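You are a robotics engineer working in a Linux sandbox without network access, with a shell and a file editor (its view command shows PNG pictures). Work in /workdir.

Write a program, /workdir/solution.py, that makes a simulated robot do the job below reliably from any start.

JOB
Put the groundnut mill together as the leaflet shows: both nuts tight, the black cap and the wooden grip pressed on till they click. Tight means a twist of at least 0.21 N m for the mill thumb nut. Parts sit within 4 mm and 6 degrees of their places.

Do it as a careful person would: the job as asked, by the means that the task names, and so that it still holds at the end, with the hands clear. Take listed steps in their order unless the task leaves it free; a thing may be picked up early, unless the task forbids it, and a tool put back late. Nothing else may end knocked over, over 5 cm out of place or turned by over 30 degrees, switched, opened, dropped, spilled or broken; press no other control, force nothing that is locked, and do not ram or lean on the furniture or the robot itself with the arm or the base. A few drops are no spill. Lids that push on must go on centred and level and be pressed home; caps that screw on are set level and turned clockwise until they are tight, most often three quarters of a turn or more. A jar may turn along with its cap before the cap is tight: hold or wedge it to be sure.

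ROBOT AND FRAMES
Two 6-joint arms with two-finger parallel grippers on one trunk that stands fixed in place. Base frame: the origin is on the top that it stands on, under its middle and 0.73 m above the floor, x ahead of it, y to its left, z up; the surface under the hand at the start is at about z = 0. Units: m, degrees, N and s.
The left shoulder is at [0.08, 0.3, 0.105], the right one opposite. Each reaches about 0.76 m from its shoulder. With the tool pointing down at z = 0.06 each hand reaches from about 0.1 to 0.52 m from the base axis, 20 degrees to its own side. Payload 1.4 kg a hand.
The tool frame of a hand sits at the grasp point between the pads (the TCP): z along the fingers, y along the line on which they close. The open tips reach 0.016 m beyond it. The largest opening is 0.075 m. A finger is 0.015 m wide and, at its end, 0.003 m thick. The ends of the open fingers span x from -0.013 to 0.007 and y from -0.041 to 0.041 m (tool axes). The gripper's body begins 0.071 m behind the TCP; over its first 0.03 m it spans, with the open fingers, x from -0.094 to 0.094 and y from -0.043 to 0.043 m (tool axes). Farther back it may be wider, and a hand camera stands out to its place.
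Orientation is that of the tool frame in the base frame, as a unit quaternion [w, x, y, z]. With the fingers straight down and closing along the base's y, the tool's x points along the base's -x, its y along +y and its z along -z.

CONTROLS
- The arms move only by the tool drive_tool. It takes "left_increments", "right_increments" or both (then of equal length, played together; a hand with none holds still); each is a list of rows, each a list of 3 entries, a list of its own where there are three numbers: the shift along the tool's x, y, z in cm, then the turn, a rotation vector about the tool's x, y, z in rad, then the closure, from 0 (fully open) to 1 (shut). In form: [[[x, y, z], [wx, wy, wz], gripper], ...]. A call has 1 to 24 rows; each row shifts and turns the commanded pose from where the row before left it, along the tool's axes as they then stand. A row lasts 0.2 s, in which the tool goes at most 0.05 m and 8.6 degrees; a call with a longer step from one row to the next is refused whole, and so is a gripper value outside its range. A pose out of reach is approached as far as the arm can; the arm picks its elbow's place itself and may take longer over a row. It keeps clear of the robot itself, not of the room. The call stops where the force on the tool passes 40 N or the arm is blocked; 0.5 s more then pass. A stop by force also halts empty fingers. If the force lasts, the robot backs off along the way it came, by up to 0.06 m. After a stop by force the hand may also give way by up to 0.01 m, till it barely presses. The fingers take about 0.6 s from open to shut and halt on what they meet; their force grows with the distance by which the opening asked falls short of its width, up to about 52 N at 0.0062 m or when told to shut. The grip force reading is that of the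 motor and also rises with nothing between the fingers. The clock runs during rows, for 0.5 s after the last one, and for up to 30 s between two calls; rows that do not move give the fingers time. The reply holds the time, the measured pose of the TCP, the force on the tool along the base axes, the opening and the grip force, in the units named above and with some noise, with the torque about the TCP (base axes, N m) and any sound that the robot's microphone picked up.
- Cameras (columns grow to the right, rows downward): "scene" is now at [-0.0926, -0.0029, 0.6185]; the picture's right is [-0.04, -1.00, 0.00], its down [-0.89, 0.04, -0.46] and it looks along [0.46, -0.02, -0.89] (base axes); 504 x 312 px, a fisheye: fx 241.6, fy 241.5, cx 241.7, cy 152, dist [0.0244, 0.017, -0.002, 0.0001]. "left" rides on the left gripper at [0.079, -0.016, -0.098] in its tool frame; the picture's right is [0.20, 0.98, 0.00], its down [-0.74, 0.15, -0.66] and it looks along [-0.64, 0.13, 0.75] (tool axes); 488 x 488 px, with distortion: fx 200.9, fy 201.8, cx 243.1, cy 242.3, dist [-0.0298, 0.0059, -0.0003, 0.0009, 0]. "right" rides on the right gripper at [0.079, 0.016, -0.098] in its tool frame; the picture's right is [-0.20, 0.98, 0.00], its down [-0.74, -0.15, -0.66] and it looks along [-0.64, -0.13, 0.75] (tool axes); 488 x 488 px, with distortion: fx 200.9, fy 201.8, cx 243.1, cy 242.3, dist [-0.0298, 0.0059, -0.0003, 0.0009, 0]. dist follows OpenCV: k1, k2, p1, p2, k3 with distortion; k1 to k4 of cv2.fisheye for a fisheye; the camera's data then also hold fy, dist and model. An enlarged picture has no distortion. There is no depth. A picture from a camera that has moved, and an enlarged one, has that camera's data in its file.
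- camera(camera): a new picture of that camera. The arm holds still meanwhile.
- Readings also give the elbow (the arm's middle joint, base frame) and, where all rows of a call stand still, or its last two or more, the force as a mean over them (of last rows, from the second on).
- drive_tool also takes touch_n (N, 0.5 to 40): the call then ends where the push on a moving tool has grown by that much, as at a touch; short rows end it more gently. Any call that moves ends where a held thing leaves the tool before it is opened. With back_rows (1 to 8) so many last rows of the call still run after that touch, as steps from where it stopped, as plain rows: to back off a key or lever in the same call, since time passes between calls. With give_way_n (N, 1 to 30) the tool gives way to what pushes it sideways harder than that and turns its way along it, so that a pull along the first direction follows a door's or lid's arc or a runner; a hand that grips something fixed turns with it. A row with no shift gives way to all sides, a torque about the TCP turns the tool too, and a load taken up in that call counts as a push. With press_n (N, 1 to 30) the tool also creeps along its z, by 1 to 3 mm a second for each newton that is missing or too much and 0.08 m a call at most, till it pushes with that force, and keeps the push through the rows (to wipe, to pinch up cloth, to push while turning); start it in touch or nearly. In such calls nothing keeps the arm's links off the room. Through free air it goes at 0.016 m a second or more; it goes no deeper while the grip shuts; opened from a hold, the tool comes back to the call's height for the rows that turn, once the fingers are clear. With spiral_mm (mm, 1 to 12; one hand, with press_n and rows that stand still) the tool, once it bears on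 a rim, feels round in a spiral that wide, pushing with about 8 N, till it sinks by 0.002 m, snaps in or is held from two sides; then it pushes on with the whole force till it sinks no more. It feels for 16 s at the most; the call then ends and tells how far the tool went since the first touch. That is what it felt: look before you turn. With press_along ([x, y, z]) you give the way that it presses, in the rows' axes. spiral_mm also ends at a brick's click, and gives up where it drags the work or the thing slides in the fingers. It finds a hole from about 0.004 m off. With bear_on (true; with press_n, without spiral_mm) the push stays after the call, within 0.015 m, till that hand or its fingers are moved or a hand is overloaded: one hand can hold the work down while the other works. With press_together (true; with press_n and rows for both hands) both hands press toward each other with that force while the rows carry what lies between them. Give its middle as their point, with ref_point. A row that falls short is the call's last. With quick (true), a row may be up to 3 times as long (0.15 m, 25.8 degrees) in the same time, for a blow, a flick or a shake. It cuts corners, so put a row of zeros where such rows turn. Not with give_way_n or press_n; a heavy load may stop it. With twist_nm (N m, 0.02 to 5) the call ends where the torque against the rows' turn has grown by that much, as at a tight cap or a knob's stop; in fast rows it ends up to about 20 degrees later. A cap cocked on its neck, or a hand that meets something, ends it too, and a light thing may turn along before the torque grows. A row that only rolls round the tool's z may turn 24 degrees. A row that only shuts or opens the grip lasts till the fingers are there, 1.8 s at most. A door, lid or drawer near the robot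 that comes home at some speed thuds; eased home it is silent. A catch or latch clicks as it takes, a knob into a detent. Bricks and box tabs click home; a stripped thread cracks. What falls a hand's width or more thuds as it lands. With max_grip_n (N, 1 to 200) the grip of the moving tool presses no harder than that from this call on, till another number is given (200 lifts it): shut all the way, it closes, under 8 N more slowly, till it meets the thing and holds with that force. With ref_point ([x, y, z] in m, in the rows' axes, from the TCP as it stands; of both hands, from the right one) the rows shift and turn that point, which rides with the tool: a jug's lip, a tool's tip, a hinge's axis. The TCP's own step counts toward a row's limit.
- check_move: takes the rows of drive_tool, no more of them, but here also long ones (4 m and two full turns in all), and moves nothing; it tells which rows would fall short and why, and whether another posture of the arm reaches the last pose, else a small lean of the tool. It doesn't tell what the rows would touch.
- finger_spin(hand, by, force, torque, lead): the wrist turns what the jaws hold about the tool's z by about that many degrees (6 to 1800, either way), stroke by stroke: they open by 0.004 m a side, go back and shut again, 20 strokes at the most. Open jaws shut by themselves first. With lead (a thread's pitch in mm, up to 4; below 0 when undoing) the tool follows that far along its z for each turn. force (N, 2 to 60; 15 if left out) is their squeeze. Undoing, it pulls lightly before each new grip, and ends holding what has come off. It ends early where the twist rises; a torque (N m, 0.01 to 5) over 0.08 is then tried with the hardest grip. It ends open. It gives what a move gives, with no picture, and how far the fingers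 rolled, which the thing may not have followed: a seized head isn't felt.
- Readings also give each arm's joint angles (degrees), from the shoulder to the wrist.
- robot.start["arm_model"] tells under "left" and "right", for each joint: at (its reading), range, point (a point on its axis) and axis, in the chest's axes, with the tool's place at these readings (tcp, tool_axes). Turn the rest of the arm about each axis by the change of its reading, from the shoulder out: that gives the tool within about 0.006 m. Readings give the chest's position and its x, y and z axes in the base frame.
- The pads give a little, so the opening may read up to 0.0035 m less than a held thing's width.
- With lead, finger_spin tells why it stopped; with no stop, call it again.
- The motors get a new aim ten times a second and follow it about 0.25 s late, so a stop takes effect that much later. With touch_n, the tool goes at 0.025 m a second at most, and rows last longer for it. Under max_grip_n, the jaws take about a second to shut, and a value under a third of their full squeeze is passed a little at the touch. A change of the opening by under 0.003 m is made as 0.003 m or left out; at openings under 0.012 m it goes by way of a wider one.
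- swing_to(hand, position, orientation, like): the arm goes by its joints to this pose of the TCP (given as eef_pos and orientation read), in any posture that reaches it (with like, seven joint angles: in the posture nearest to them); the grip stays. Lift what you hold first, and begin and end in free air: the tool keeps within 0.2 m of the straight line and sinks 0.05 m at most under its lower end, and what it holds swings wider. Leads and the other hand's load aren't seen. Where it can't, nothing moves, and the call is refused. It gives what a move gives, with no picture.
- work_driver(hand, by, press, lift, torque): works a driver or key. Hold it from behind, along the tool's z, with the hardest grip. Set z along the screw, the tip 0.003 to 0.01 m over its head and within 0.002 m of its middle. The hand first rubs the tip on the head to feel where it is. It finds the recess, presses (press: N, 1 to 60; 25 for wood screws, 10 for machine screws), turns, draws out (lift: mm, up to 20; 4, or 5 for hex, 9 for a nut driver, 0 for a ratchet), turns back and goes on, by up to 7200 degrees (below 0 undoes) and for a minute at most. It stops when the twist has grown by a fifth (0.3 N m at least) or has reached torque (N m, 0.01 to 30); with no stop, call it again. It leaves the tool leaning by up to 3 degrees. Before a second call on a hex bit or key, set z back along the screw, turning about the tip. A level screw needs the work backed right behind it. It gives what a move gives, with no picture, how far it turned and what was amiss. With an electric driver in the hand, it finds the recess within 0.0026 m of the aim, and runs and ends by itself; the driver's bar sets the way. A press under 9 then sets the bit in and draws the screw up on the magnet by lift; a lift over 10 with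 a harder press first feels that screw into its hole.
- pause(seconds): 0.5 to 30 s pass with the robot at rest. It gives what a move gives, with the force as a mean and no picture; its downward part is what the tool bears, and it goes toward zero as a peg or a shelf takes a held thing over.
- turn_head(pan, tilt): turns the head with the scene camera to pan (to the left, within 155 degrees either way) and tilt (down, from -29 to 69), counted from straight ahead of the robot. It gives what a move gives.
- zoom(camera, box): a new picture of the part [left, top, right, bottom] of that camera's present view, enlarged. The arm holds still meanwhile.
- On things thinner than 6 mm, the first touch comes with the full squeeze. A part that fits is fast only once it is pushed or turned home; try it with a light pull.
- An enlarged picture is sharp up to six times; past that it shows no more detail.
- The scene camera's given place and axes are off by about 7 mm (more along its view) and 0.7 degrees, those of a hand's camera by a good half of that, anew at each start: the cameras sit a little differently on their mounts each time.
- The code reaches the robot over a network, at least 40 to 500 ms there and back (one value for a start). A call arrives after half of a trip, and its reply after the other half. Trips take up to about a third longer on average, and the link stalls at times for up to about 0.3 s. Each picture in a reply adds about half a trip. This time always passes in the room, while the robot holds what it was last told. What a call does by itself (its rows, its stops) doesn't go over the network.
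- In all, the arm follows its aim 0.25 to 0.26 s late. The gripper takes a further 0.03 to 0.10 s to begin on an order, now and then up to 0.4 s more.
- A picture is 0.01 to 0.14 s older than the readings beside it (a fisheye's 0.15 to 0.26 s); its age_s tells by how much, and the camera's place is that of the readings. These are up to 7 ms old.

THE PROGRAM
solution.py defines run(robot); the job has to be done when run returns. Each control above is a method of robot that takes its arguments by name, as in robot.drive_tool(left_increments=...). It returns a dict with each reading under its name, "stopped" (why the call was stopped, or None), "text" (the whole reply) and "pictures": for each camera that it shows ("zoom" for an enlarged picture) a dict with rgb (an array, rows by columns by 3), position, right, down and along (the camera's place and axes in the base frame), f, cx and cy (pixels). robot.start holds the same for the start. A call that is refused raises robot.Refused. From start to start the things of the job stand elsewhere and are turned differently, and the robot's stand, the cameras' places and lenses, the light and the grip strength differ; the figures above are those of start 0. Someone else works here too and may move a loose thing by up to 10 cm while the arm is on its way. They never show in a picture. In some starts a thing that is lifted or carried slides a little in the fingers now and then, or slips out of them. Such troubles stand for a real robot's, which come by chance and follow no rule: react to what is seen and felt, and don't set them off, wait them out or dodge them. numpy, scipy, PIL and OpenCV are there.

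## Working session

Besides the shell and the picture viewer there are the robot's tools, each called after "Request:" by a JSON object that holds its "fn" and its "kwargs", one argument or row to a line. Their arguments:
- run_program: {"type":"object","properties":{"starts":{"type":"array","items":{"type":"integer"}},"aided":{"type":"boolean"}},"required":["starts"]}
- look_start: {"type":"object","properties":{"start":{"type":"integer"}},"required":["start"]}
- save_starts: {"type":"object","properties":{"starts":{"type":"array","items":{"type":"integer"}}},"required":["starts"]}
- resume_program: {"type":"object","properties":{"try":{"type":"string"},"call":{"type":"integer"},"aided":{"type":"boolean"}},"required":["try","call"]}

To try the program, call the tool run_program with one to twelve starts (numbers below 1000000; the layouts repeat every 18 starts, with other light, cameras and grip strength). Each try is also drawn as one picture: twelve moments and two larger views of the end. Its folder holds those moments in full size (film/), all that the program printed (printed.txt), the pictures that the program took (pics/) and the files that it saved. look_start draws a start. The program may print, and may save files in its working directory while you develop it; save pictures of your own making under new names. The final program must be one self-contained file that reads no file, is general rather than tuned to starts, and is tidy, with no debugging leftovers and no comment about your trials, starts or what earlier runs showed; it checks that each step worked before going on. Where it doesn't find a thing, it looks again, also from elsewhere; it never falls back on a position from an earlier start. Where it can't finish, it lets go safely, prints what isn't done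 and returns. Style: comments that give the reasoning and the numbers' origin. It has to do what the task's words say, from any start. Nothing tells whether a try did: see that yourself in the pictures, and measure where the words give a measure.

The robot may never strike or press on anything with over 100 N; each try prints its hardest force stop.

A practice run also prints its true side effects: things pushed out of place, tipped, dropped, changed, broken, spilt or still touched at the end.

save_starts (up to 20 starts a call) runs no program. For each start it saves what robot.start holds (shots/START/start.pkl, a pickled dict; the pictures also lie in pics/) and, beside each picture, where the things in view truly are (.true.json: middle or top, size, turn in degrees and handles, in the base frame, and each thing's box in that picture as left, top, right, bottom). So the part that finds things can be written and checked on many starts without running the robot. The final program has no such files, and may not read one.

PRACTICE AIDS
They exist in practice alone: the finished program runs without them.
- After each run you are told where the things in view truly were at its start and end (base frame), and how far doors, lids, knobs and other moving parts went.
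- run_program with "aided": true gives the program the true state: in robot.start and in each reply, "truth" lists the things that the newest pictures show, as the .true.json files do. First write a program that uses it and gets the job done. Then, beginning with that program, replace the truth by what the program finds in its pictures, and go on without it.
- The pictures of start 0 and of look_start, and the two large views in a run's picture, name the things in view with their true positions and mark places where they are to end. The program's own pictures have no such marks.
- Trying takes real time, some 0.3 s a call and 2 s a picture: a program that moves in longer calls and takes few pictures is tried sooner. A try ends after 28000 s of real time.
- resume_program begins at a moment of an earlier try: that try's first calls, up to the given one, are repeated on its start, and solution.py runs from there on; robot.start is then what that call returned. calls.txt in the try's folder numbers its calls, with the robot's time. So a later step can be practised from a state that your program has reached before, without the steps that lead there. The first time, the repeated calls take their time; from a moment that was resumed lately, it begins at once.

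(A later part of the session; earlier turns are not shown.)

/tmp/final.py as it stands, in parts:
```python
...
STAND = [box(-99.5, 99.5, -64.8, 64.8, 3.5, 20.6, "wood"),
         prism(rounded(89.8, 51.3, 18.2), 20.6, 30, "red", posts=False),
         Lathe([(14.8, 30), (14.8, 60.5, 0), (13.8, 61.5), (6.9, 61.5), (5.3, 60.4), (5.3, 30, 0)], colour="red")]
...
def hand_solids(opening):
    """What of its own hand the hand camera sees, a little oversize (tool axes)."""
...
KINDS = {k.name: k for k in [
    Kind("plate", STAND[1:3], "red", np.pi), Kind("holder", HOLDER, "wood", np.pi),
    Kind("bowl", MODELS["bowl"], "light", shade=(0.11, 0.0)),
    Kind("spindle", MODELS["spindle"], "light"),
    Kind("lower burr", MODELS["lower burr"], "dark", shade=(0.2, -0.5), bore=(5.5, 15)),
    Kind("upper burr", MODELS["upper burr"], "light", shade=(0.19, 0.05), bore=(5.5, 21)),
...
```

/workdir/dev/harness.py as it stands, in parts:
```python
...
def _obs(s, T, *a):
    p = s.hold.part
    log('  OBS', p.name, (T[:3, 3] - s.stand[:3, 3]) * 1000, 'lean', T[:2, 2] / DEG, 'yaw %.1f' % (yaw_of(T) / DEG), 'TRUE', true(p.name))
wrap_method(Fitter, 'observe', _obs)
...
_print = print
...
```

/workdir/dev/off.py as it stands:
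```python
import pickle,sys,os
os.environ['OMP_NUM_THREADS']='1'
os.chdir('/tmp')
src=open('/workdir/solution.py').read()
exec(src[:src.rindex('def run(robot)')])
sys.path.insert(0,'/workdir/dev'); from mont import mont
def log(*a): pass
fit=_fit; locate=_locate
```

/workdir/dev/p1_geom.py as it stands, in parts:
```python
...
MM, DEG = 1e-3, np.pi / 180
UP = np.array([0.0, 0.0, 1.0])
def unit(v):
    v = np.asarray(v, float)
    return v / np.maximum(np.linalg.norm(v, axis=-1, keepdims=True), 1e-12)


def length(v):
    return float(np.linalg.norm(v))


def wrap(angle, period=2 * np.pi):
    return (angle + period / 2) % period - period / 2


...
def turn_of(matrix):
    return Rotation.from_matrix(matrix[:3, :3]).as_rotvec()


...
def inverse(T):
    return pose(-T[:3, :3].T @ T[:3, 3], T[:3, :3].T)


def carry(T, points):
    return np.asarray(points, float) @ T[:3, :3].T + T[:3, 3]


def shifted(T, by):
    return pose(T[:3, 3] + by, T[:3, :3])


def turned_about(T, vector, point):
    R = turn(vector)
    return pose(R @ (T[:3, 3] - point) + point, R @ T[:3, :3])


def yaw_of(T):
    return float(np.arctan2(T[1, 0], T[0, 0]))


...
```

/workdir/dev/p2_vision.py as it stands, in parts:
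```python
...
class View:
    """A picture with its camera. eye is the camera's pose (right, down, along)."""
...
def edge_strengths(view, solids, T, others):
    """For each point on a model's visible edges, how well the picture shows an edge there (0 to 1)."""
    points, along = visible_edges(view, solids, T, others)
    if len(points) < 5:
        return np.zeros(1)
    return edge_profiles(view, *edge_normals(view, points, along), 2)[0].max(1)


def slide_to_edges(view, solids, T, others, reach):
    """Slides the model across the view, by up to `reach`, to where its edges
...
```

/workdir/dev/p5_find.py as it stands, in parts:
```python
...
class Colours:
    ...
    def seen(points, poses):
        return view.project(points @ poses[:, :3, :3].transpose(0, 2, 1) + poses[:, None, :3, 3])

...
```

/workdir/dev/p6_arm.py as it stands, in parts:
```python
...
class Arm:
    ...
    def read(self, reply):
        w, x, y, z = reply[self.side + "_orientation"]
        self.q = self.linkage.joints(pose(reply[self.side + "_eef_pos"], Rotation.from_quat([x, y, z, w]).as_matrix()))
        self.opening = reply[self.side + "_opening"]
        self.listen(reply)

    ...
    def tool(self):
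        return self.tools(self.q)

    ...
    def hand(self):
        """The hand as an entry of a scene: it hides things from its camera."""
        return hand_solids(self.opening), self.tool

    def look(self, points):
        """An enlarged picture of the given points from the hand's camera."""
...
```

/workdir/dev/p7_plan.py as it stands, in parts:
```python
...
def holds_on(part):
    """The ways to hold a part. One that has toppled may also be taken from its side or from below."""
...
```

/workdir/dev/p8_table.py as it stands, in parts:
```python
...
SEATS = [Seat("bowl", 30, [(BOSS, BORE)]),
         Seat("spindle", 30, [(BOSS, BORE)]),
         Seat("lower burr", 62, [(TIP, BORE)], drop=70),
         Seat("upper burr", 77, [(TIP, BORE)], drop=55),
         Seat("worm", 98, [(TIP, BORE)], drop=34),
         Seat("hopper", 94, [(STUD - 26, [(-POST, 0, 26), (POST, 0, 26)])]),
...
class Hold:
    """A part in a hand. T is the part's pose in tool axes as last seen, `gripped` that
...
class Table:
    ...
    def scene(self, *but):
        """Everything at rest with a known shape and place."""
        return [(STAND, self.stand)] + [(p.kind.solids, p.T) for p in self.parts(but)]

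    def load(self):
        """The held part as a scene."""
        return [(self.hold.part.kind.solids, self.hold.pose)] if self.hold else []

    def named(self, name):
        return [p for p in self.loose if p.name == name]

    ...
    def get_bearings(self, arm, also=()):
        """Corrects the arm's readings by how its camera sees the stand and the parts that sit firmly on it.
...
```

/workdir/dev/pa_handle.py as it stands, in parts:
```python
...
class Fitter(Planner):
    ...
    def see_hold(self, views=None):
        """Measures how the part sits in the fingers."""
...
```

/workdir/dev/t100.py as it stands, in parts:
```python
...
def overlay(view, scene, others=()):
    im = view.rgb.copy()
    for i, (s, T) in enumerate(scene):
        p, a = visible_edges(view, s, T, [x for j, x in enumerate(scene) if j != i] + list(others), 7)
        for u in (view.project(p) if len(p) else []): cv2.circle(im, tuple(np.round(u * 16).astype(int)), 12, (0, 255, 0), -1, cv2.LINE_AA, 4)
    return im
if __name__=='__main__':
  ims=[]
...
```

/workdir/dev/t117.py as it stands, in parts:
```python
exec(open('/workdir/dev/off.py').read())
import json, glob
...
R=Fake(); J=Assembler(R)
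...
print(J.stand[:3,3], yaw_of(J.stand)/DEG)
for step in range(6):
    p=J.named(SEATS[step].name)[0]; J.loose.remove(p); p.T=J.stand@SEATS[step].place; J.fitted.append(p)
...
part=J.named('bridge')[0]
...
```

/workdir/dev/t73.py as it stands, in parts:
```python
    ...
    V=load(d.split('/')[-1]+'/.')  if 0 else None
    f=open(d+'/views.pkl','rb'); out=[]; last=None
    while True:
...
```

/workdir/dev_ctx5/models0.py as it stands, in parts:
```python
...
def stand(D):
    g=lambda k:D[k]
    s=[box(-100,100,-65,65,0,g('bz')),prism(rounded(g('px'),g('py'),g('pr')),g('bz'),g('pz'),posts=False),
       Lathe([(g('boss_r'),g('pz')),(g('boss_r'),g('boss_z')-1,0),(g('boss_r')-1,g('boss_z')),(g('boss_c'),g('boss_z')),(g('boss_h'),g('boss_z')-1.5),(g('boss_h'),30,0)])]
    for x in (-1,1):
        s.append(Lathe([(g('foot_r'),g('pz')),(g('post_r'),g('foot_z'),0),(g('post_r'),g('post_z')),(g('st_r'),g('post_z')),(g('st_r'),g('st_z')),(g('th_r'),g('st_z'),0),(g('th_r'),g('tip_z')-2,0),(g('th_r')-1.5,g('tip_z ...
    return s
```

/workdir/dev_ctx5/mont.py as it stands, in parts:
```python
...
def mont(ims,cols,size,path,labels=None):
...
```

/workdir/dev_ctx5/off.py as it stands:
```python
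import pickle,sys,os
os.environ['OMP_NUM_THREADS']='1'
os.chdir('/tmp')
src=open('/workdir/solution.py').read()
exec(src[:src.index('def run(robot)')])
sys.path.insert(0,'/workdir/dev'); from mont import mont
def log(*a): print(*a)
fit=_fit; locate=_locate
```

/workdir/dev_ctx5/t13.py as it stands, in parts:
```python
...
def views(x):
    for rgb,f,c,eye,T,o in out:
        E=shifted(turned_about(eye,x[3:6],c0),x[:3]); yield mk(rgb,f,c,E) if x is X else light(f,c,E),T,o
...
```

View /tmp/m.png

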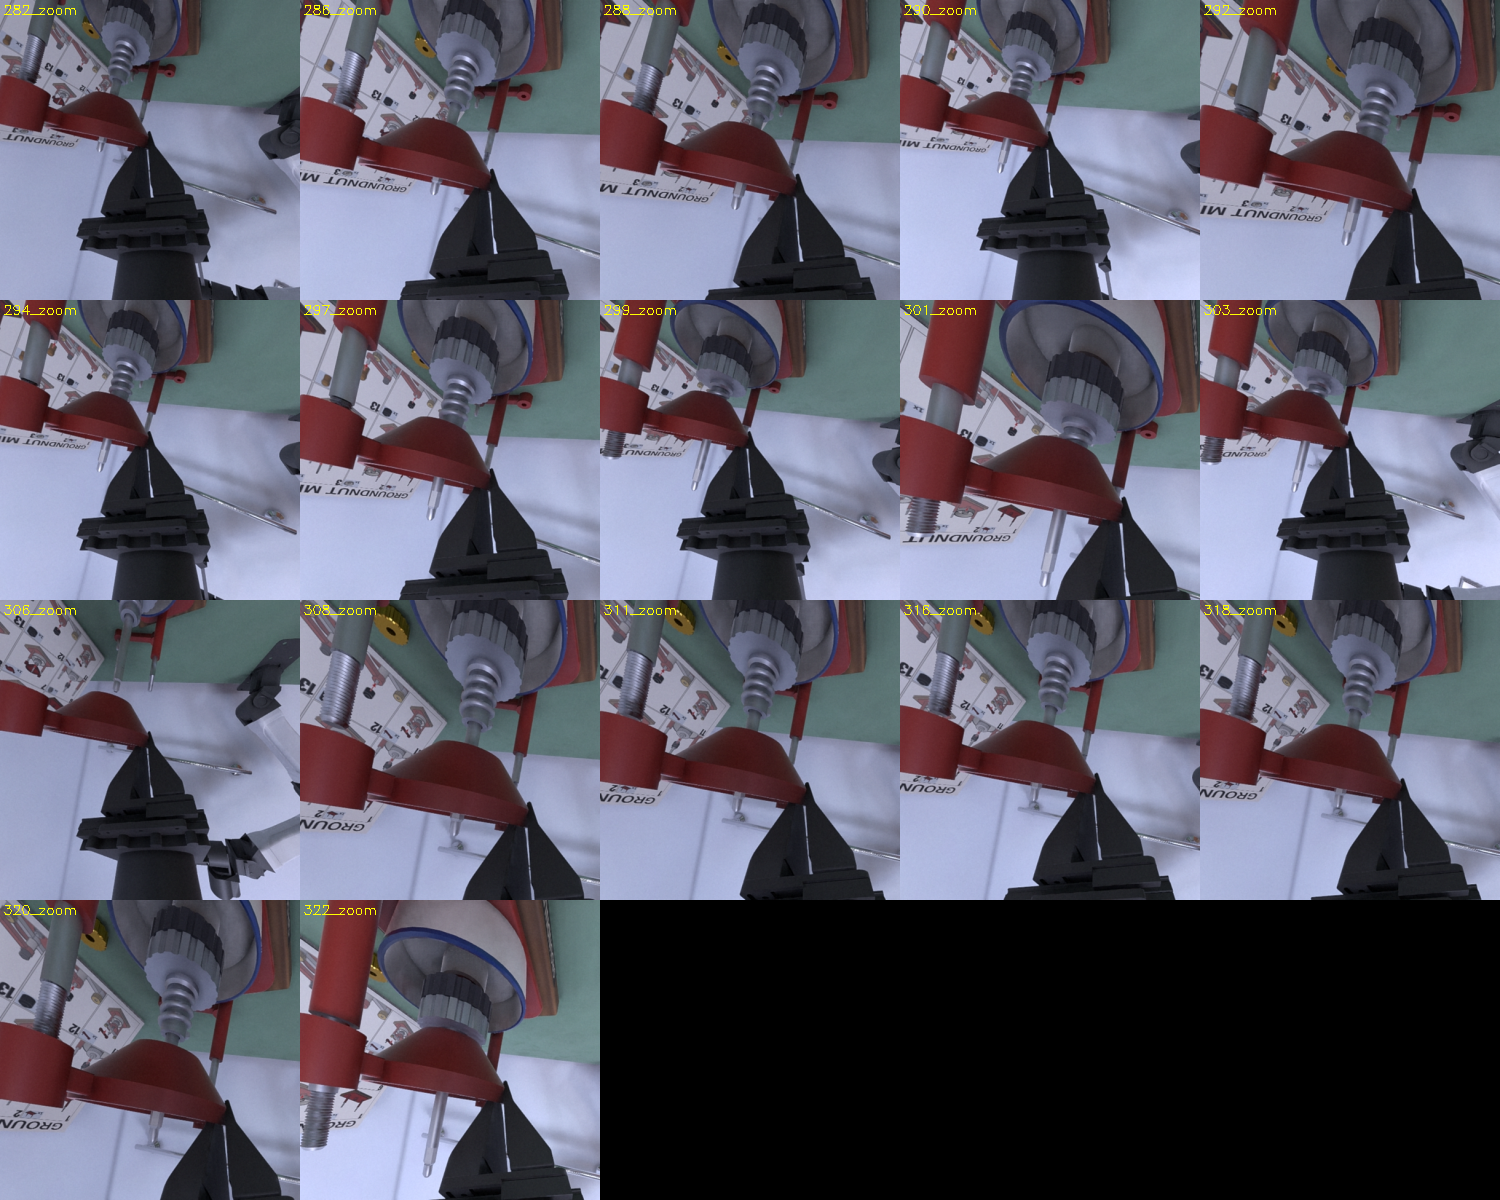

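```bash
cd /workdir/dev; ls ../runs/052_start117/pics | grep png | awk -F_ '$1>=252 && $1<=330{printf "%s ",$1}'; cat > /tmp/t117c.py <<'EOF'
src=open('/workdir/dev/t117.py').read()
exec(src[:src.index('for step in range(6)')])
for step in range(5):
    p=J.named(SEATS[step].name)[0]; J.loose.remove(p); p.T=J.stand@SEATS[step].place; J.fitted.append(p)
arm=J.arms[1]; arm.opening=0.008; part=J.named('hopper')[0]
R.q=[267]; v=J.get_bearings(arm)
res=[]
for g in holds_on(part):
    T=arm.tool@inverse(g.tool)
    res.append((edge_strengths(v,part.kind.solids,T,[arm.hand()]).mean()*(length(T[:2,3]-J.stand[:2,3])<0.02)*(T[2,2]>0.99),g))
res.sort(key=lambda r:-r[0]); g=res[0][1]; _print([round(r[0],2) for r in res[:4]],g.point*1000,np.arccos(-g.tool[2,2])/DEG)
J.hold=Hold(arm,part,g,inverse(g.tool))
_f=fit; last={}
def fit(views,solids,T,*a,**k):
    out=_f(views,solids,T,*a,**k)
    if solids is part.kind.solids: last.setdefault('s',[]).append(round(out[1],2))
    return out
ims=[]
for q in eval(sys.argv[1]):
    R.q=list(q); last.clear()
    if q[0]>=288 and q[0]<305: J.hold.threaded=True
    else: J.hold.threaded=False
    try: v=J.get_bearings(arm)
    except Trouble as e: _print(q,e); continue
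    J.see_hold([v]); T=J.hold.pose; raw=arm.linkage.tool(arm.q)
    _print(q,'hop',(T[:3,3]-J.stand[:3,3])*1000,'lean',T[:2,2]/DEG,'yaw %.1f'%(wrap(yaw_of(T)-yaw_of(J.stand),np.pi)/DEG),last['s'],'raw',raw[:3,3]*1000,'corr',(arm.tool-raw)[:3,3]*1000,turn_of(arm.tool@inverse(raw))/DEG)
    ims.append(overlay(v,J.load()+[(STAND,J.stand)],[arm.hand()]+J.scene()[1:]))
mont(ims[-12:],4,450,'/tmp/m.png')
EOF
python /tmp/t117c.py "[[n] for n in (267,270,273,277,282,286,288,290,292,294,297,299,301,303) if os.path.exists(D+'%03d_zoom.png'%n)]"
```

```text
253 255 258 261 265 267 269 273 278 282 286 288 290 292 294 297 299 301 303 306 308 311 316 318 320 322 327 330 [0.36 0.03 0.  ] 90.80562549053197
[np.float32(0.58), np.float32(0.52), np.float32(0.51), np.float32(0.5)] [10.08 47.44 40.  ] 45.62135291923774
[267] hop [ -7.66  -1.2  225.33] lean [0.5  0.15] yaw 0.5 [0.73] raw [308.28  23.93 266.93] corr [-1.33  8.81  1.47] [ 0.98 -0.06 -0.47]
[273] hop [ -0.54   2.27 154.85] lean [ 0.48 -0.94] yaw 4.5 [0.62] raw [315.34  25.45 197.02] corr [-0.47  7.38  1.5 ] [ 1.02 -0.03 -0.36]
[282] hop [ -1.4    2.05 154.51] lean [-0.42 -0.23] yaw 3.5 [0.64] raw [314.5   26.53 196.08] corr [-0.79  8.04  1.09] [ 1.12 -0.05 -0.18]
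[286] hop [  0.38  -2.06 155.62] lean [0.61 0.18] yaw -0.0 [0.6] raw [315.86  26.78 197.41] corr [1.16 7.12 1.6 ] [ 1.33 -0.04 -0.34]
[288] hop [  1.19  -1.12 147.9 ] lean [1.17 0.92] yaw -0.0 [0.59] raw [317.14  28.27 189.44] corr [1.19 7.22 2.22] [ 1.37 -0.05 -0.37]
[290] hop [  6.94   1.84 130.9 ] lean [-1.54 -1.44] yaw -1.7 [0.6] raw [322.27  30.41 170.62] corr [-0.09  7.7   2.29] [ 1.49 -0.12 -0.13]
[292] hop [  4.51   0.07 132.8 ] lean [ 0.98 -0.91] yaw -1.4 [0.58] raw [319.37  30.14 175.14] corr [2.46 6.49 1.71] [ 1.35 -0.08 -0.87]
[294] hop [  8.12   1.47 131.84] lean [-3.47 -1.84] yaw -2.0 [0.62] raw [321.43  30.57 169.82] corr [0.58 7.13 2.36] [ 1.48 -0.13 -0.35]
[297] hop [  4.64  -0.02 132.22] lean [ 0.65 -1.08] yaw -1.8 [0.6] raw [319.02  30.13 174.21] corr [2.73 6.42 1.69] [ 1.34 -0.13 -0.94]
[299] hop [  9.43  -0.12 110.75] lean [-3.77 -0.76] yaw -4.5 [0.62] raw [319.23  32.31 147.05] corr [2.79 5.56 3.56] [ 1.41 -0.11 -1.42]
[301] hop [  7.92  -0.7  111.48] lean [-0.48 -0.38] yaw -5.3 [0.68] raw [314.95  30.61 152.12] corr [7.41 6.86 2.01] [ 1.19 -0.14 -3.8 ]
[303] hop [  8.5   -0.99 112.51] lean [-3.94 -1.08] yaw -5.2 [0.62] raw [314.58  31.28 148.04] corr [7.35 5.86 3.9 ] [ 1.34 -0.28 -4.08]
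```

View /tmp/m.png

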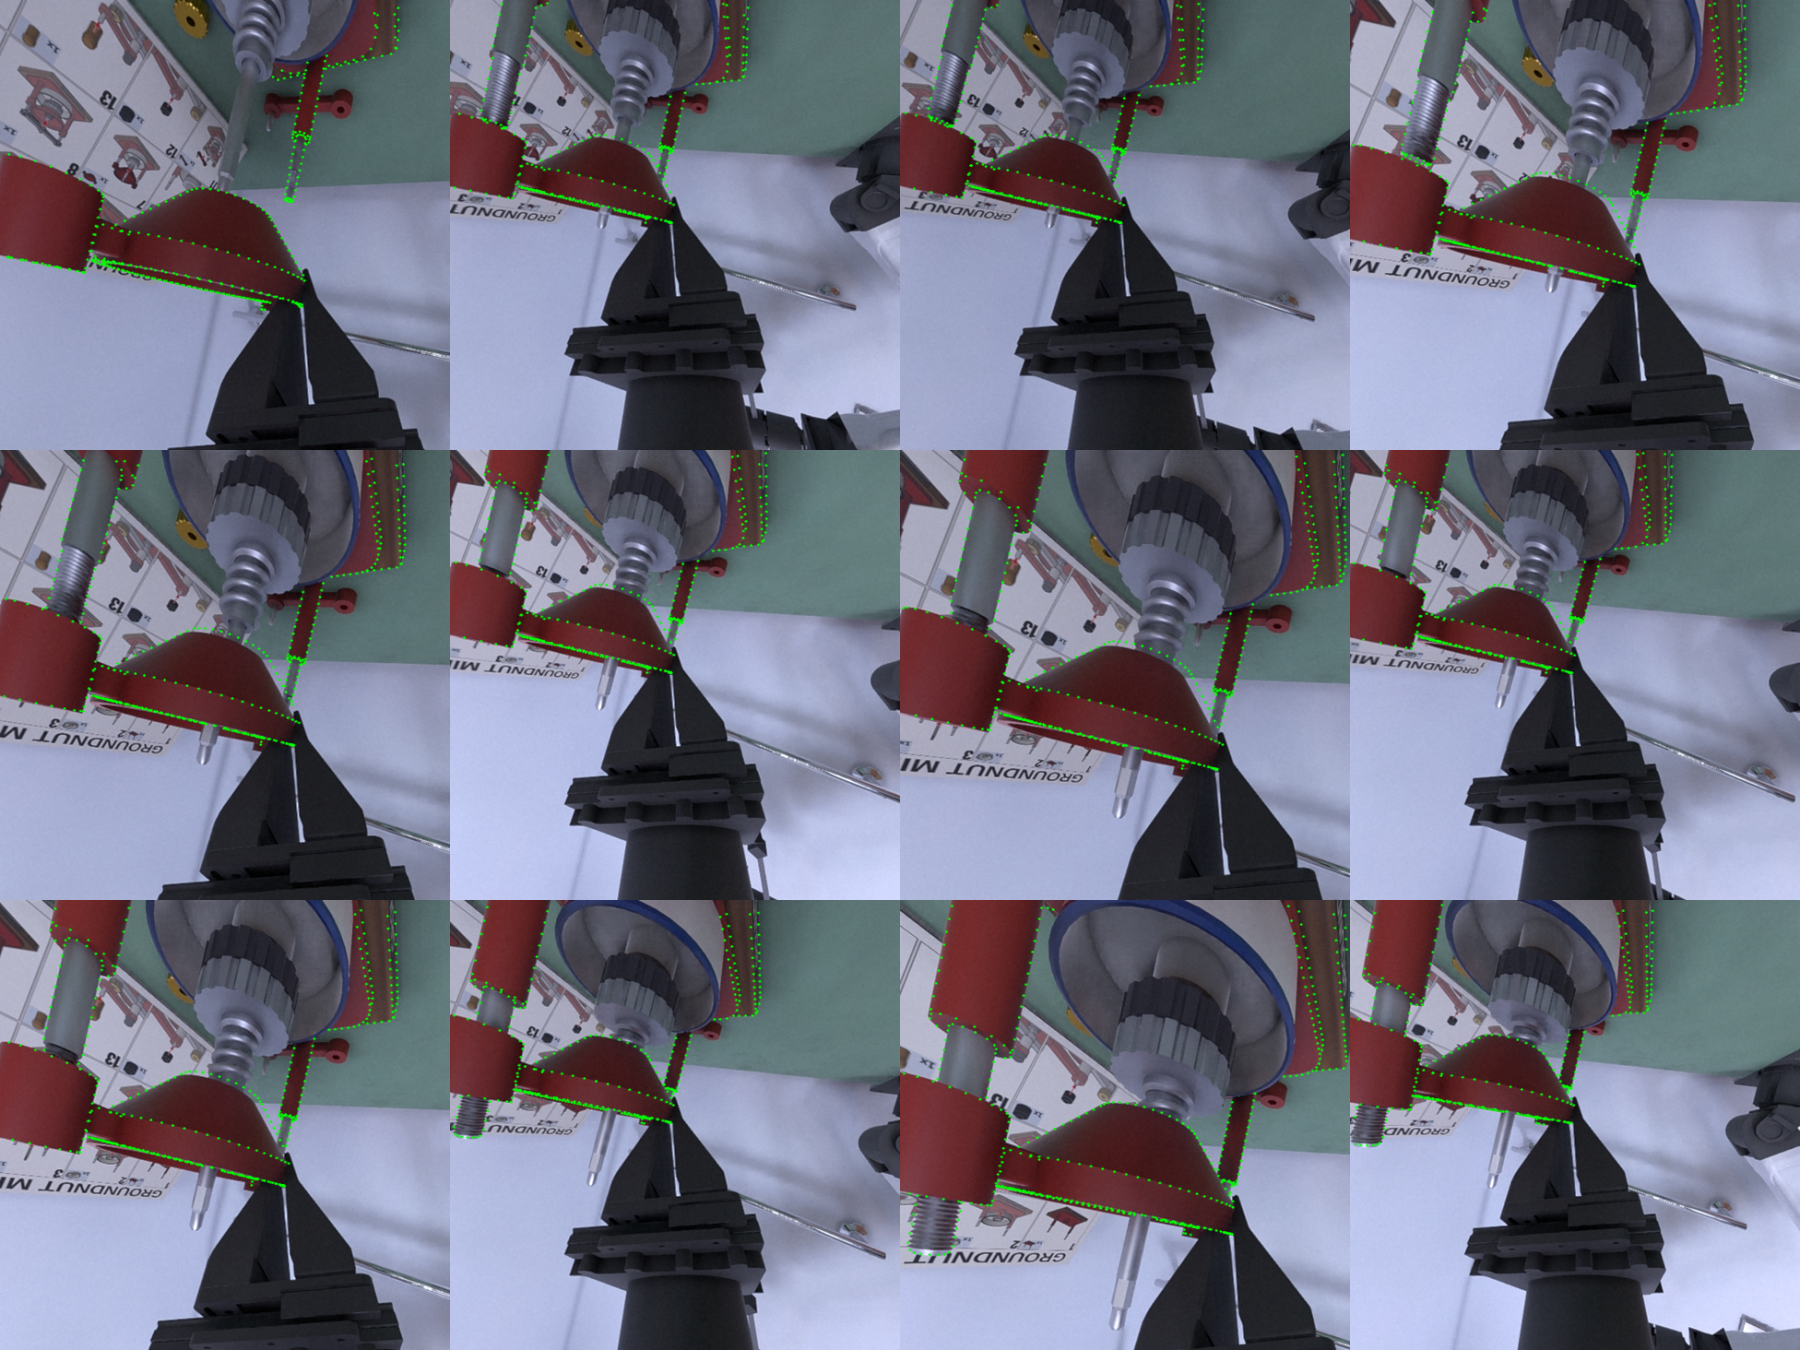

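```bash
cd /workdir/dev; cat > /tmp/t117d.py <<'EOF'
src=open('/tmp/t117c.py').read()
exec(src[:src.index('_f=fit')])
rng=np.random.default_rng(0)
for n in (265,267,269,273,278,282,286,288,292,297,301,306,311):
    R.q=[n]
    if n==265: v=arm.look(np.zeros((1,3))+.3)
    else: v=J.get_bearings(arm)
    T0=arm.tool@inverse(g.tool); others=[arm.hand()]+J.scene()
    fits=[]
    for k in range(40):
        S=turned_about(T0,rng.normal(0,4,3)*DEG*(k>0),carry(T0,g.point)); S=shifted(S,rng.normal(0,2,3)*MM*(k>0))
        fits.append(fit([v],part.kind.solids,S,others,(4*MM,6*DEG),T0,2.5*MM,g.point))
    fits.sort(key=lambda f:-f[1]); T=fits[0][0]; d=inverse(T0)@T
    _print(n,[round(f[1],2) for f in fits[:8]],'shift',(carry(d,g.point)-g.point)*1000,'turn',turn_of(d)/DEG,'ears',((carry(T,[[-.072,0,.026],[.072,0,.026]])-J.stand[:3,3])*1000).round(1).tolist(), 'raw',arm.linkage.tool(arm.q)[:3,3]*1000)
EOF
python /tmp/t117d.py; sed -n '262,305p' ../runs/052_start117/calls.txt | awk '{printf "%s %s %s; ", $1,$2,$4}'
```

```text
[0.36 0.03 0.  ] 90.80562549053197
[np.float32(0.58), np.float32(0.52), np.float32(0.51), np.float32(0.5)] [10.08 47.44 40.  ] 45.62135291923774
265 [0.72, 0.72, 0.72, 0.72, 0.67, 0.61, 0.6, 0.59] shift [-0.42 -1.31  1.47] turn [ 2.29 -0.3   1.18] ears [[-97.9, 175.3, 82.6], [-104.2, 319.2, 79.7]] raw [217.85 271.54  99.28]
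267 [0.74, 0.74, 0.74, 0.74, 0.74, 0.74, 0.74, 0.74] shift [-0.3  -1.57  1.32] turn [ 2.42 -0.3   1.17] ears [[-5.5, -73.0, 251.5], [-8.6, 71.0, 251.1]] raw [308.28  23.93 266.93]
269 [0.73, 0.73, 0.73, 0.73, 0.73, 0.7, 0.69, 0.68] shift [-0.31 -1.58  1.27] turn [ 2.36 -0.31  1.04] ears [[3.3, -70.9, 183.4], [1.0, 73.1, 183.5]] raw [316.04  26.56 199.22]
273 [0.75, 0.75, 0.75, 0.75, 0.75, 0.75, 0.75, 0.75] shift [-0.23 -1.88  1.03] turn [ 2.47 -0.29  1.24] ears [[6.4, -70.0, 179.9], [-1.7, 73.6, 186.5]] raw [315.34  25.45 197.02]
278 [0.73, 0.73, 0.73, 0.73, 0.73, 0.73, 0.73, 0.73] shift [-0.48 -1.64  1.31] turn [ 2.52 -0.42  1.4 ] ears [[1.8, -73.4, 180.7], [5.8, 70.4, 186.6]] raw [316.96  27.15 196.67]
282 [0.75, 0.75, 0.75, 0.75, 0.75, 0.75, 0.74, 0.72] shift [-0.16 -2.06  0.97] turn [ 2.52 -0.34  1.28] ears [[3.0, -70.3, 180.5], [-0.5, 73.5, 185.5]] raw [314.5   26.53 196.08]
286 [0.74, 0.73, 0.73, 0.73, 0.73, 0.73, 0.73, 0.61] shift [-0.39 -1.62  1.32] turn [ 2.56 -0.44  1.19] ears [[0.5, -74.6, 182.5], [6.4, 69.2, 186.7]] raw [315.86  26.78 197.41]
288 [0.72, 0.72, 0.72, 0.72, 0.72, 0.71, 0.71, 0.69] shift [-0.47 -1.52  1.29] turn [ 2.49 -0.53  1.36] ears [[1.7, -73.2, 175.7], [7.4, 70.7, 178.1]] raw [317.14  28.27 189.44]
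292 [0.72, 0.72, 0.72, 0.72, 0.72, 0.72, 0.72, 0.72] shift [-0.48 -1.61  1.32] turn [ 2.83 -0.98  1.1 ] ears [[2.8, -72.9, 158.4], [13.0, 70.5, 165.9]] raw [319.37  30.14 175.14]
297 [0.73, 0.73, 0.73, 0.73, 0.73, 0.73, 0.73, 0.73] shift [-0.43 -1.64  1.23] turn [ 2.91 -0.37  0.5 ] ears [[2.5, -73.1, 157.5], [13.1, 70.4, 164.4]] raw [319.02  30.13 174.21]
301 [0.69, 0.69, 0.69, 0.69, 0.69, 0.69, 0.69, 0.69] shift [-0.29 -1.62  1.  ] turn [ 2.74  1.64 -1.68] ears [[1.4, -73.0, 137.0], [14.3, 70.4, 139.7]] raw [314.95  30.61 152.12]
306 [0.74, 0.74, 0.74, 0.74, 0.74, 0.74, 0.74, 0.74] shift [ 0.06 -2.27  0.22] turn [ 1.93  2.01 -0.04] ears [[10.0, -70.5, 253.4], [13.3, 73.5, 254.7]] raw [307.39  28.95 269.77]
311 [0.71, 0.71, 0.7, 0.7, 0.7, 0.7, 0.7, 0.7] shift [-0.08 -1.94  0.49] turn [ 1.81  1.93 -0.13] ears [[-0.1, -73.8, 180.2], [-4.4, 70.1, 184.5]] raw [294.5   22.54 197.74]
262 501.6 drive_tool; 263 502.0 zoom; 264 504.7 drive_tool; 265 505.2 zoom; 266 509.2 drive_tool; 267 511.2 drive_tool; 268 511.6 zoom; 269 516.2 drive_tool; 270 516.7 zoom; 271 518.6 drive_tool; 272 519.9 drive_tool; 273 520.3 zoom; 274 522.1 drive_tool; 275 523.5 drive_tool; 276 524.7 drive_tool; 277 525.2 zoom; 278 526.9 drive_tool; 279 527.4 zoom; 280 529.5 drive_tool; 281 529.9 zoom; 282 533.7 drive_tool; 283 534.1 zoom; 284 535.9 drive_tool; 285 539.7 drive_tool; 286 542.9 drive_tool; 287 544.9 drive_tool; 288 545.3 zoom; 289 552.3 drive_tool; 290 552.7 zoom; 291 561.7 drive_tool; 292 562.1 zoom; 293 564.7 drive_tool; 294 565.1 zoom; 295 567.6 drive_tool; 296 569.0 drive_tool; 297 571.3 drive_tool; 298 571.7 zoom; 299 578.0 drive_tool; 300 579.4 drive_tool; 301 579.8 zoom; 302 582.1 drive_tool; 303 583.5 drive_tool; 304 583.8 zoom; 305 584.9 zoom; 
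```

```bash
cd /workdir/dev; cat > t118.py <<'EOF'
exec(open('/workdir/dev/off.py').read())
import glob, multiprocessing as mp
cv2.setNumThreads(1)
def recs(d):
    f=open(d+'/views.pkl','rb')
    while True:
        try: yield pickle.load(f)
        except Exception: return
def mk(r):
    v=View(dict(rgb=cv2.imdecode(r['png'],1),f=r['focal'][0],cx=r['centre'][0],cy=r['centre'][1],right=[1,0,0],down=[0,1,0],along=[0,0,1],position=[0,0,0]),r['eye'])
    others=[(KINDS[s].solids if s in KINDS else STAND if s=='stand' else hand_solids(s),X) for s,X in r['others']]
    return v,others
def job(d):
    out=[]; seen=set(); rng=np.random.default_rng(0)
    for r in recs(d):
        if r['who']!='see_hold' or r['name'] not in sys.argv[1].split(',') or r['n'] in seen: continue
        seen.add(r['n']); v,others=mk(r); S=KINDS[r['name']].solids; T=r['T']
        pivot=carry(inverse(r['P']),[0.001,0,0.005])
        spread=(np.array([1.5,0.7,1.5])*MM,np.array([2,3,2])*DEG)
        s0=fit([v],S,T,others,spread,r['P'],0.3*MM,pivot)[1]
        fits=[fit([v],S,shifted(turned_about(T,rng.normal(0,2.5,3)*DEG,carry(T,pivot)),rng.normal(0,1,3)*MM),others,(3*MM,5*DEG),r['P'],2.5*MM,pivot) for k in range(6)]
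        B,s1=max(fits,key=lambda f:f[1])
        pts=SEATS[[s.name for s in SEATS].index(r['name'])].gates[-1][1]
        out.append('%d:%.2f%s'%(r['n'],s0,'>%.2f(%.0fmm)'%(s1,np.linalg.norm(carry(B,pts)-carry(T,pts),axis=1).max()*1000) if s1>s0+0.04 else ''))
    _print(d[-12:],' '.join(out),flush=True)
if __name__=='__main__':
    mp.Pool(2).map(job,[d for d in sorted(glob.glob('/workdir/runs/05[013]_*')) if os.path.exists(d+'/views.pkl')],1)
EOF
time python t118.py hopper
```

```text
/050_start58 218:0.74 221:0.71 223:0.70 228:0.69 230:0.70 232:0.69 234:0.69
/050_start61 242:0.63>0.73(8mm) 245:0.70 247:0.70 252:0.69 254:0.69 256:0.69 258:0.68 260:0.65
/050_start73 227:0.50>0.74(1mm) 230:0.26>0.70(7mm) 232:0.70 237:0.70 239:0.71 241:0.67
/050_start74 241:0.76 244:0.77 246:0.74 250:0.75 252:0.75 254:0.72
/050_start75 300:0.50>0.76(2mm) 303:0.75 305:0.75 310:0.75 312:0.76 314:0.75 316:0.73
/050_start72 232:0.77 235:0.75 237:0.75 242:0.74 245:0.75 250:0.76 252:0.75 254:0.73 256:0.76 261:0.75 263:0.75 265:0.75 269:0.75 274:0.75 279:0.75 284:0.75 289:0.74 294:0.74 296:0.72 301:0.75 306:0.74 310:0.75 312:0.74 314:0.71
/050_start80 254:0.77 257:0.79 259:0.73 262:0.75 267:0.74 269:0.76 271:0.71
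/050_start78 225:0.74 228:0.74 230:0.74 235:0.74 239:0.73 241:0.75 243:0.73
/050_start83 218:0.75 221:0.76 223:0.73 228:0.74 230:0.73 232:0.73 234:0.72
/050_start82 304:0.69>0.77(8mm) 307:0.73>0.77(3mm) 309:0.76 314:0.75 316:0.75 320:0.75 322:0.75 324:0.73
/050_start84 208:0.78 211:0.77 213:0.77 215:0.77 217:0.76 219:0.75
/050_start86 208:0.58>0.76(4mm) 211:0.78 213:0.76 218:0.75 223:0.76 225:0.75 227:0.73
051_start103 223:0.72 226:0.71 228:0.72 232:0.71 234:0.71 236:0.69
051_start106 201:0.46>0.88(9mm) 204:0.76>0.89(9mm) 219:0.51>0.79(6mm) 222:0.78 224:0.77 229:0.77 232:0.79 235:0.77 237:0.77 239:0.74
051_start107 214:0.60 217:0.69 219:0.67 224:0.66>0.74(4mm) 226:0.66 228:0.64
/051_start76 219:0.75 222:0.76 224:0.74 228:0.73 230:0.73 232:0.69
051_start105 244:0.77 247:0.71 249:0.69 254:0.70 256:0.69 258:0.69 263:0.69 265:0.68 267:0.69 272:0.70 276:0.69 278:0.69 280:0.69 285:0.68 287:0.69 289:0.69 291:0.68 293:0.67 298:0.69 303:0.69 305:0.71 307:0.72 312:0.72 315:0.73 318:0.72 320:0.72 324:0.74 326:0.72 331:0.73 336:0.73>0.77(2mm) 338:0.74 340:0.62>0.71(9mm)
/051_start79 210:0.76 213:0.75 215:0.73 217:0.72 219:0.70
/051_start85 460:0.47>0.74(8mm) 463:0.73 465:0.73 470:0.74 472:0.73 474:0.70
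/051_start87 274:0.43>0.73(9mm) 277:0.70 279:0.70 281:0.69 283:0.69 285:0.69 287:0.68
/051_start81 192:0.63 194:0.67 196:0.67 201:0.67 204:0.67 206:0.67>0.73(8mm) 208:0.57>0.61(7mm) 210:0.42>0.53(14mm) 212:0.50 214:0.43 216:0.45 218:0.42 220:0.49>0.59(10mm) 223:0.43>0.51(15mm) 225:0.76 230:0.75 232:0.76 234:0.74 236:0.74
/051_start88 248:0.36>0.88(8mm) 251:0.89 265:0.33>0.77(7mm) 268:0.55>0.76(5mm) 270:0.75 273:0.77 278:0.75 280:0.74 282:0.72
/051_start89 312:0.40>0.60(8mm) 315:0.62>0.73(8mm) 317:0.63 321:0.62>0.67(11mm) 323:0.63 325:0.63 327:0.63 329:0.38>0.48(8mm) 331:0.54 333:0.22>0.44(9mm) 335:0.62 337:0.59>0.65(7mm)
/051_start99 211:0.65 213:0.65>0.74(2mm) 215:0.67 220:0.68 224:0.68 228:0.67 233:0.68 235:0.67 237:0.59
053_start108 229:0.72 232:0.70 234:0.69 237:0.68 239:0.69 241:0.68 243:0.66
053_start117 180:0.62 207:0.72 210:0.74 212:0.74 217:0.73 219:0.73 221:0.71
real	0m59.507s
user	1m49.942s
sys	0m2.841s
```

```bash
cd /workdir/dev; cat > t119.py <<'EOF'
exec(open('/workdir/dev/t118.py').read().split('def job')[0])
def old(h,v,S,others,name,extra):
    T,pivot=h['T'],h['pivot']
    spread=(np.array([1.5,0.7,1.5])*MM,np.array([2,3,2])*DEG)
    seen,support=fit([v],S,T,others,spread,h['g'],2.5*MM,pivot)
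    if extra: seen,support=extra(h,v,S,others,seen,support)
    if support<0.45:
        turns=[(0,a,0) for a in (0,-6,6,-12,12,-20,20,-30,30)]
        turns+=[a*T[:3,:3]@unit(np.cross(pivot,UP)) for a in (-16,-8,8,16) if name=='hopper']
        starts=sorted((slide_to_edges(v,S,turned_about(T,np.multiply(by,DEG),carry(T,pivot)),others,0.012) for by in turns),key=lambda s:-s[1])
        best=support+0.08
        for start,_ in starts[:3]:
            other,match=fit([v],S,start,others,(np.array([8,1,8])*MM,np.array([5,20,5])*DEG),T,3*MM,pivot)
            if match>best: seen,support,best=other,match,match
    h['T'],slid=seen,inverse(h['g'])@seen
    if support>0.45 and (length(carry(slid,pivot)-pivot)>2.5*MM or length(turn_of(slid))>5*DEG): h['g']=seen
    return seen,support
def e1(h,v,S,others,seen,support):
    T,pivot=h['T'],h['pivot']
    o,m=fit([v],S,T,others,(2*MM,4*DEG),T,2.5*MM,pivot)
    return (o,m) if m>support+0.03 else (seen,support)
def e2(h,v,S,others,seen,support):
    T,pivot=h['T'],h['pivot']
    o,m=max((fit([v],S,turned_about(T,a*DEG*T[:3,:3]@unit(np.cross(pivot,UP)),carry(T,pivot)),others,(2*MM,4*DEG),T,2.5*MM,pivot) for a in (0,-4,4)),key=lambda f:f[1])
    return (o,m) if m>support+0.03 else (seen,support)
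def e3(h,v,S,others,seen,support):
    T,pivot=h['T'],h['pivot']
    o,m=max((fit([v],S,turned_about(T,np.array(a)*DEG,carry(T,pivot)),others,(3*MM,5*DEG),T,2.5*MM,pivot) for a in np.vstack([np.zeros(3),4*np.eye(3),-4*np.eye(3)])),key=lambda f:f[1])
    return (o,m) if m>support+0.03 else (seen,support)
EX=[None,e1,e2,e3]
def job(d):
    seen=set(); rows=[]; hs=None; name=sys.argv[1]; lastP=None; last=0; fresh=True
    for r in recs(d):
        if r['who']=='sight': fresh=True
        if r['who']!='see_hold' or r['name']!=name or r['n'] in seen: continue
        seen.add(r['n']); v,others=mk(r); S=KINDS[name].solids
        if fresh: hs=[dict(T=r['P'],g=r['P'],pivot=carry(inverse(r['P']),[0.001,0,0.005])) for _ in EX]; fresh=False
        res=[old(h,v,S,others,name,e) for h,e in zip(hs,EX)]
        B=max(res,key=lambda f:f[1])[0]; pts=SEATS[[s.name for s in SEATS].index(name)].gates[-1][1]
        rows.append([s for _,s in res]+[np.linalg.norm(carry(B,pts)-carry(T,pts),axis=1).max()*1000 for T,_ in res])
    rows=np.array(rows)
    if len(rows): _print(d[-12:],len(rows),rows.mean(0),(rows[:,len(EX):]>2).sum(0),flush=True)
    return rows
if __name__=='__main__':
    R=np.vstack([r for r in mp.Pool(2).map(job,[d for d in sorted(glob.glob('/workdir/runs/05[013]_*')) if os.path.exists(d+'/views.pkl')],1) if len(r)])
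    _print(len(R),R.mean(0),(R[:,len(EX):]>2).sum(0))
EOF
time python t119.py hopper
```

```text
/050_start58 7 [0.7 0.7 0.7 0.7 0.  0.  0.  0. ] [0 0 0 0]
/050_start61 8 [0.68 0.68 0.68 0.68 0.95 0.95 0.72 0.72] [1 1 0 0]
/050_start73 6 [0.66 0.66 0.71 0.7  0.24 0.24 0.   0.01] [0 0 0 0]
/050_start74 6 [0.75 0.75 0.75 0.75 0.   0.   0.   0.  ] [0 0 0 0]
/050_start72 24 [0.6  0.6  0.75 0.75 5.83 5.83 0.04 0.  ] [23 23  0  0]
/050_start75 7 [0.72 0.72 0.75 0.75 0.71 0.71 0.74 0.75] [1 1 0 0]
/050_start80 7 [0.75 0.75 0.75 0.75 0.   0.   0.   0.  ] [0 0 0 0]
/050_start78 7 [0.74 0.74 0.74 0.74 0.   0.   0.   0.  ] [0 0 0 0]
/050_start83 7 [0.74 0.74 0.74 0.74 0.   0.   0.   0.  ] [0 0 0 0]
/050_start82 8 [0.74 0.75 0.75 0.75 1.73 1.15 0.5  0.5 ] [2 1 0 0]
/050_start84 6 [0.77 0.77 0.77 0.77 0.   0.   0.   0.  ] [0 0 0 0]
/050_start86 7 [0.76 0.76 0.76 0.76 0.03 0.03 0.01 0.02] [0 0 0 0]
051_start103 6 [0.71 0.71 0.71 0.71 0.   0.   0.   0.  ] [0 0 0 0]
051_start106 10 [0.71 0.71 0.75 0.79 2.39 2.39 0.86 0.  ] [3 3 1 0]
051_start107 6 [0.65 0.65 0.7  0.67 4.23 4.23 2.03 1.84] [6 6 3 3]
/051_start76 6 [0.73 0.73 0.73 0.73 0.   0.   0.   0.  ] [0 0 0 0]
051_start105 32 [0.7  0.71 0.72 0.72 0.84 0.28 0.03 0.01] [5 1 0 0]
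/051_start79 5 [ 0.69  0.65  0.73  0.73  2.34 10.69  0.12  0.14] [1 5 0 0]
/051_start85 6 [0.73 0.67 0.73 0.73 0.28 3.63 0.25 0.25] [0 2 0 0]
/051_start87 7 [0.7  0.7  0.7  0.7  0.02 0.02 0.04 0.04] [0 0 0 0]
/051_start81 19 [ 0.72  0.65  0.75  0.75  3.38 10.17  0.12  0.09] [ 7 12  0  0]
/051_start88 9 [0.74 0.74 0.77 0.77 1.06 1.06 0.78 0.79] [2 2 1 1]
/051_start89 12 [0.61 0.65 0.64 0.69 7.85 3.77 4.53 0.03] [10  7  6  0]
/051_start99 9 [0.66 0.66 0.66 0.68 2.94 2.94 2.94 0.24] [5 5 5 0]
053_start108 7 [0.69 0.69 0.69 0.69 0.   0.   0.   0.  ] [0 0 0 0]
053_start117 7 [0.72 0.72 0.73 0.73 0.86 0.86 0.01 0.  ] [1 1 0 0]
241 [0.7  0.69 0.72 0.73 1.9  2.4  0.54 0.17] [67 70 16  4]
real	2m8.102s
user	4m1.967s
sys	0m3.824s
```

```bash
cd /workdir/dev; sed -i 's/^EX=\[None,e1,e2,e3\]/EX=[None,e3]/' t119.py; for p in bridge crank bowl; do echo $p; python t119.py $p | tail -27 | awk '{printf "%s | ", $0} END{print ""}' | sed 's/  */ /g; s/05._start//g'; done
```

```text
bridge
/58 10 [0.69 0.69 0. 0. ] [0 0] | /61 11 [0.65 0.65 0. 0. ] [0 0] | /73 10 [0.66 0.66 0. 0. ] [0 0] | /72 10 [0.71 0.71 0. 0. ] [0 0] | /74 11 [0.72 0.72 0. 0. ] [0 0] | /75 11 [0.69 0.72 0.39 0.01] [1 0] | /78 10 [0.73 0.73 0. 0. ] [0 0] | /80 13 [0.68 0.68 0. 0. ] [0 0] | /82 11 [0.62 0.66 5.64 0.01] [2 0] | /83 9 [0.65 0.65 0. 0. ] [0 0] | /84 11 [0.73 0.73 0. 0. ] [0 0] | /86 12 [0.63 0.67 0.93 0.01] [1 0] | 103 12 [0.7 0.7 0. 0. ] [0 0] | 105 20 [0.63 0.63 0.12 0. ] [1 0] | 106 9 [0.7 0.7 0. 0. ] [0 0] | /76 10 [0.71 0.71 0. 0. ] [0 0] | 107 16 [0.56 0.56 0. 0. ] [0 0] | /81 11 [0.64 0.64 0. 0. ] [0 0] | /79 14 [0.6 0.6 0. 0. ] [0 0] | /85 10 [0.67 0.67 0. 0. ] [0 0] | /87 12 [0.64 0.64 0. 0. ] [0 0] | /88 10 [0.7 0.7 0. 0. ] [0 0] | /89 12 [0.6 0.62 0.32 0. ] [1 0] | /99 13 [0.61 0.61 0. 0. ] [0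 0] | 108 11 [0.62 0.62 0. 0. ] [0 0] | 117 12 [0.64 0.64 0. 0. ] [0 0] | 301 [0.66 0.66 0.28 0. ] [6 0] | 
crank
/58 6 [0.63 0.63 0. 0. ] [0 0] | /61 8 [0.66 0.66 0. 0. ] [0 0] | /73 6 [0.67 0.67 0. 0. ] [0 0] | /72 8 [0.67 0.67 0. 0. ] [0 0] | /74 7 [0.65 0.65 0. 0. ] [0 0] | /75 9 [0.59 0.6 0.12 0.01] [0 0] | /78 6 [0.62 0.62 0. 0. ] [0 0] | /80 6 [0.66 0.66 0. 0. ] [0 0] | /82 5 [0.65 0.65 0. 0. ] [0 0] | /83 7 [0.7 0.7 0. 0. ] [0 0] | /84 5 [0.72 0.72 0. 0. ] [0 0] | 103 8 [0.65 0.65 0. 0. ] [0 0] | /86 9 [0.69 0.69 0. 0. ] [0 0] | 106 7 [0.66 0.66 0. 0. ] [0 0] | 105 10 [0.59 0.59 0. 0. ] [0 0] | 107 7 [0.66 0.66 0. 0. ] [0 0] | /76 6 [0.64 0.64 0. 0. ] [0 0] | /79 8 [0.73 0.73 0. 0. ] [0 0] | /81 10 [0.61 0.61 0. 0. ] [0 0] | /85 8 [0.66 0.66 0. 0. ] [0 0] | /87 7 [0.6 0.6 0. 0. ] [0 0] | /89 8 [0.61 0.61 0. 0. ] [0 0] | /88 10 [0.67 0.67 0. 0. ] [0 0] | /99 8 [0.61 0.61 0. 0. ] [0 0] | 108 7 [0.59 0.59 0. 0. ] [0 0] | 117 7 [0.7 0.7 0. 0. ] [0 0] | 193 [0.65 0.65 0.01 0. ] [0 0] | 
bowl
/61 5 [0.62 0.62 0. 0. ] [0 0] | /58 6 [0.67 0.67 0. 0. ] [0 0] | /72 5 [0.69 0.69 0. 0. ] [0 0] | /73 6 [0.67 0.67 0. 0. ] [0 0] | /74 7 [0.68 0.68 0. 0. ] [0 0] | /75 6 [0.69 0.69 0. 0. ] [0 0] | /80 5 [0.69 0.69 0. 0. ] [0 0] | /78 7 [0.71 0.71 0. 0. ] [0 0] | /82 6 [0.72 0.72 0. 0. ] [0 0] | /83 5 [0.67 0.67 0. 0. ] [0 0] | /86 5 [0.72 0.72 0. 0. ] [0 0] | /84 5 [0.7 0.7 0. 0. ] [0 0] | 105 6 [0.66 0.66 0. 0. ] [0 0] | 103 6 [0.65 0.65 0. 0. ] [0 0] | 107 5 [0.68 0.68 0. 0. ] [0 0] | 106 5 [0.74 0.74 0. 0. ] [0 0] | /76 5 [0.68 0.68 0. 0. ] [0 0] | /79 5 [0.68 0.68 0. 0. ] [0 0] | /81 5 [0.66 0.66 0. 0. ] [0 0] | /85 7 [0.68 0.68 0. 0. ] [0 0] | /87 5 [0.68 0.68 0. 0. ] [0 0] | /88 5 [0.72 0.72 0. 0. ] [0 0] | /89 5 [0.62 0.62 0. 0. ] [0 0] | /99 5 [0.7 0.7 0. 0. ] [0 0] | 108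 5 [0.7 0.7 0. 0. ] [0 0] | 117 5 [0.69 0.69 0. 0. ] [0 0] | 142 [0.68 0.68 0. 0. ] [0 0] | 
```

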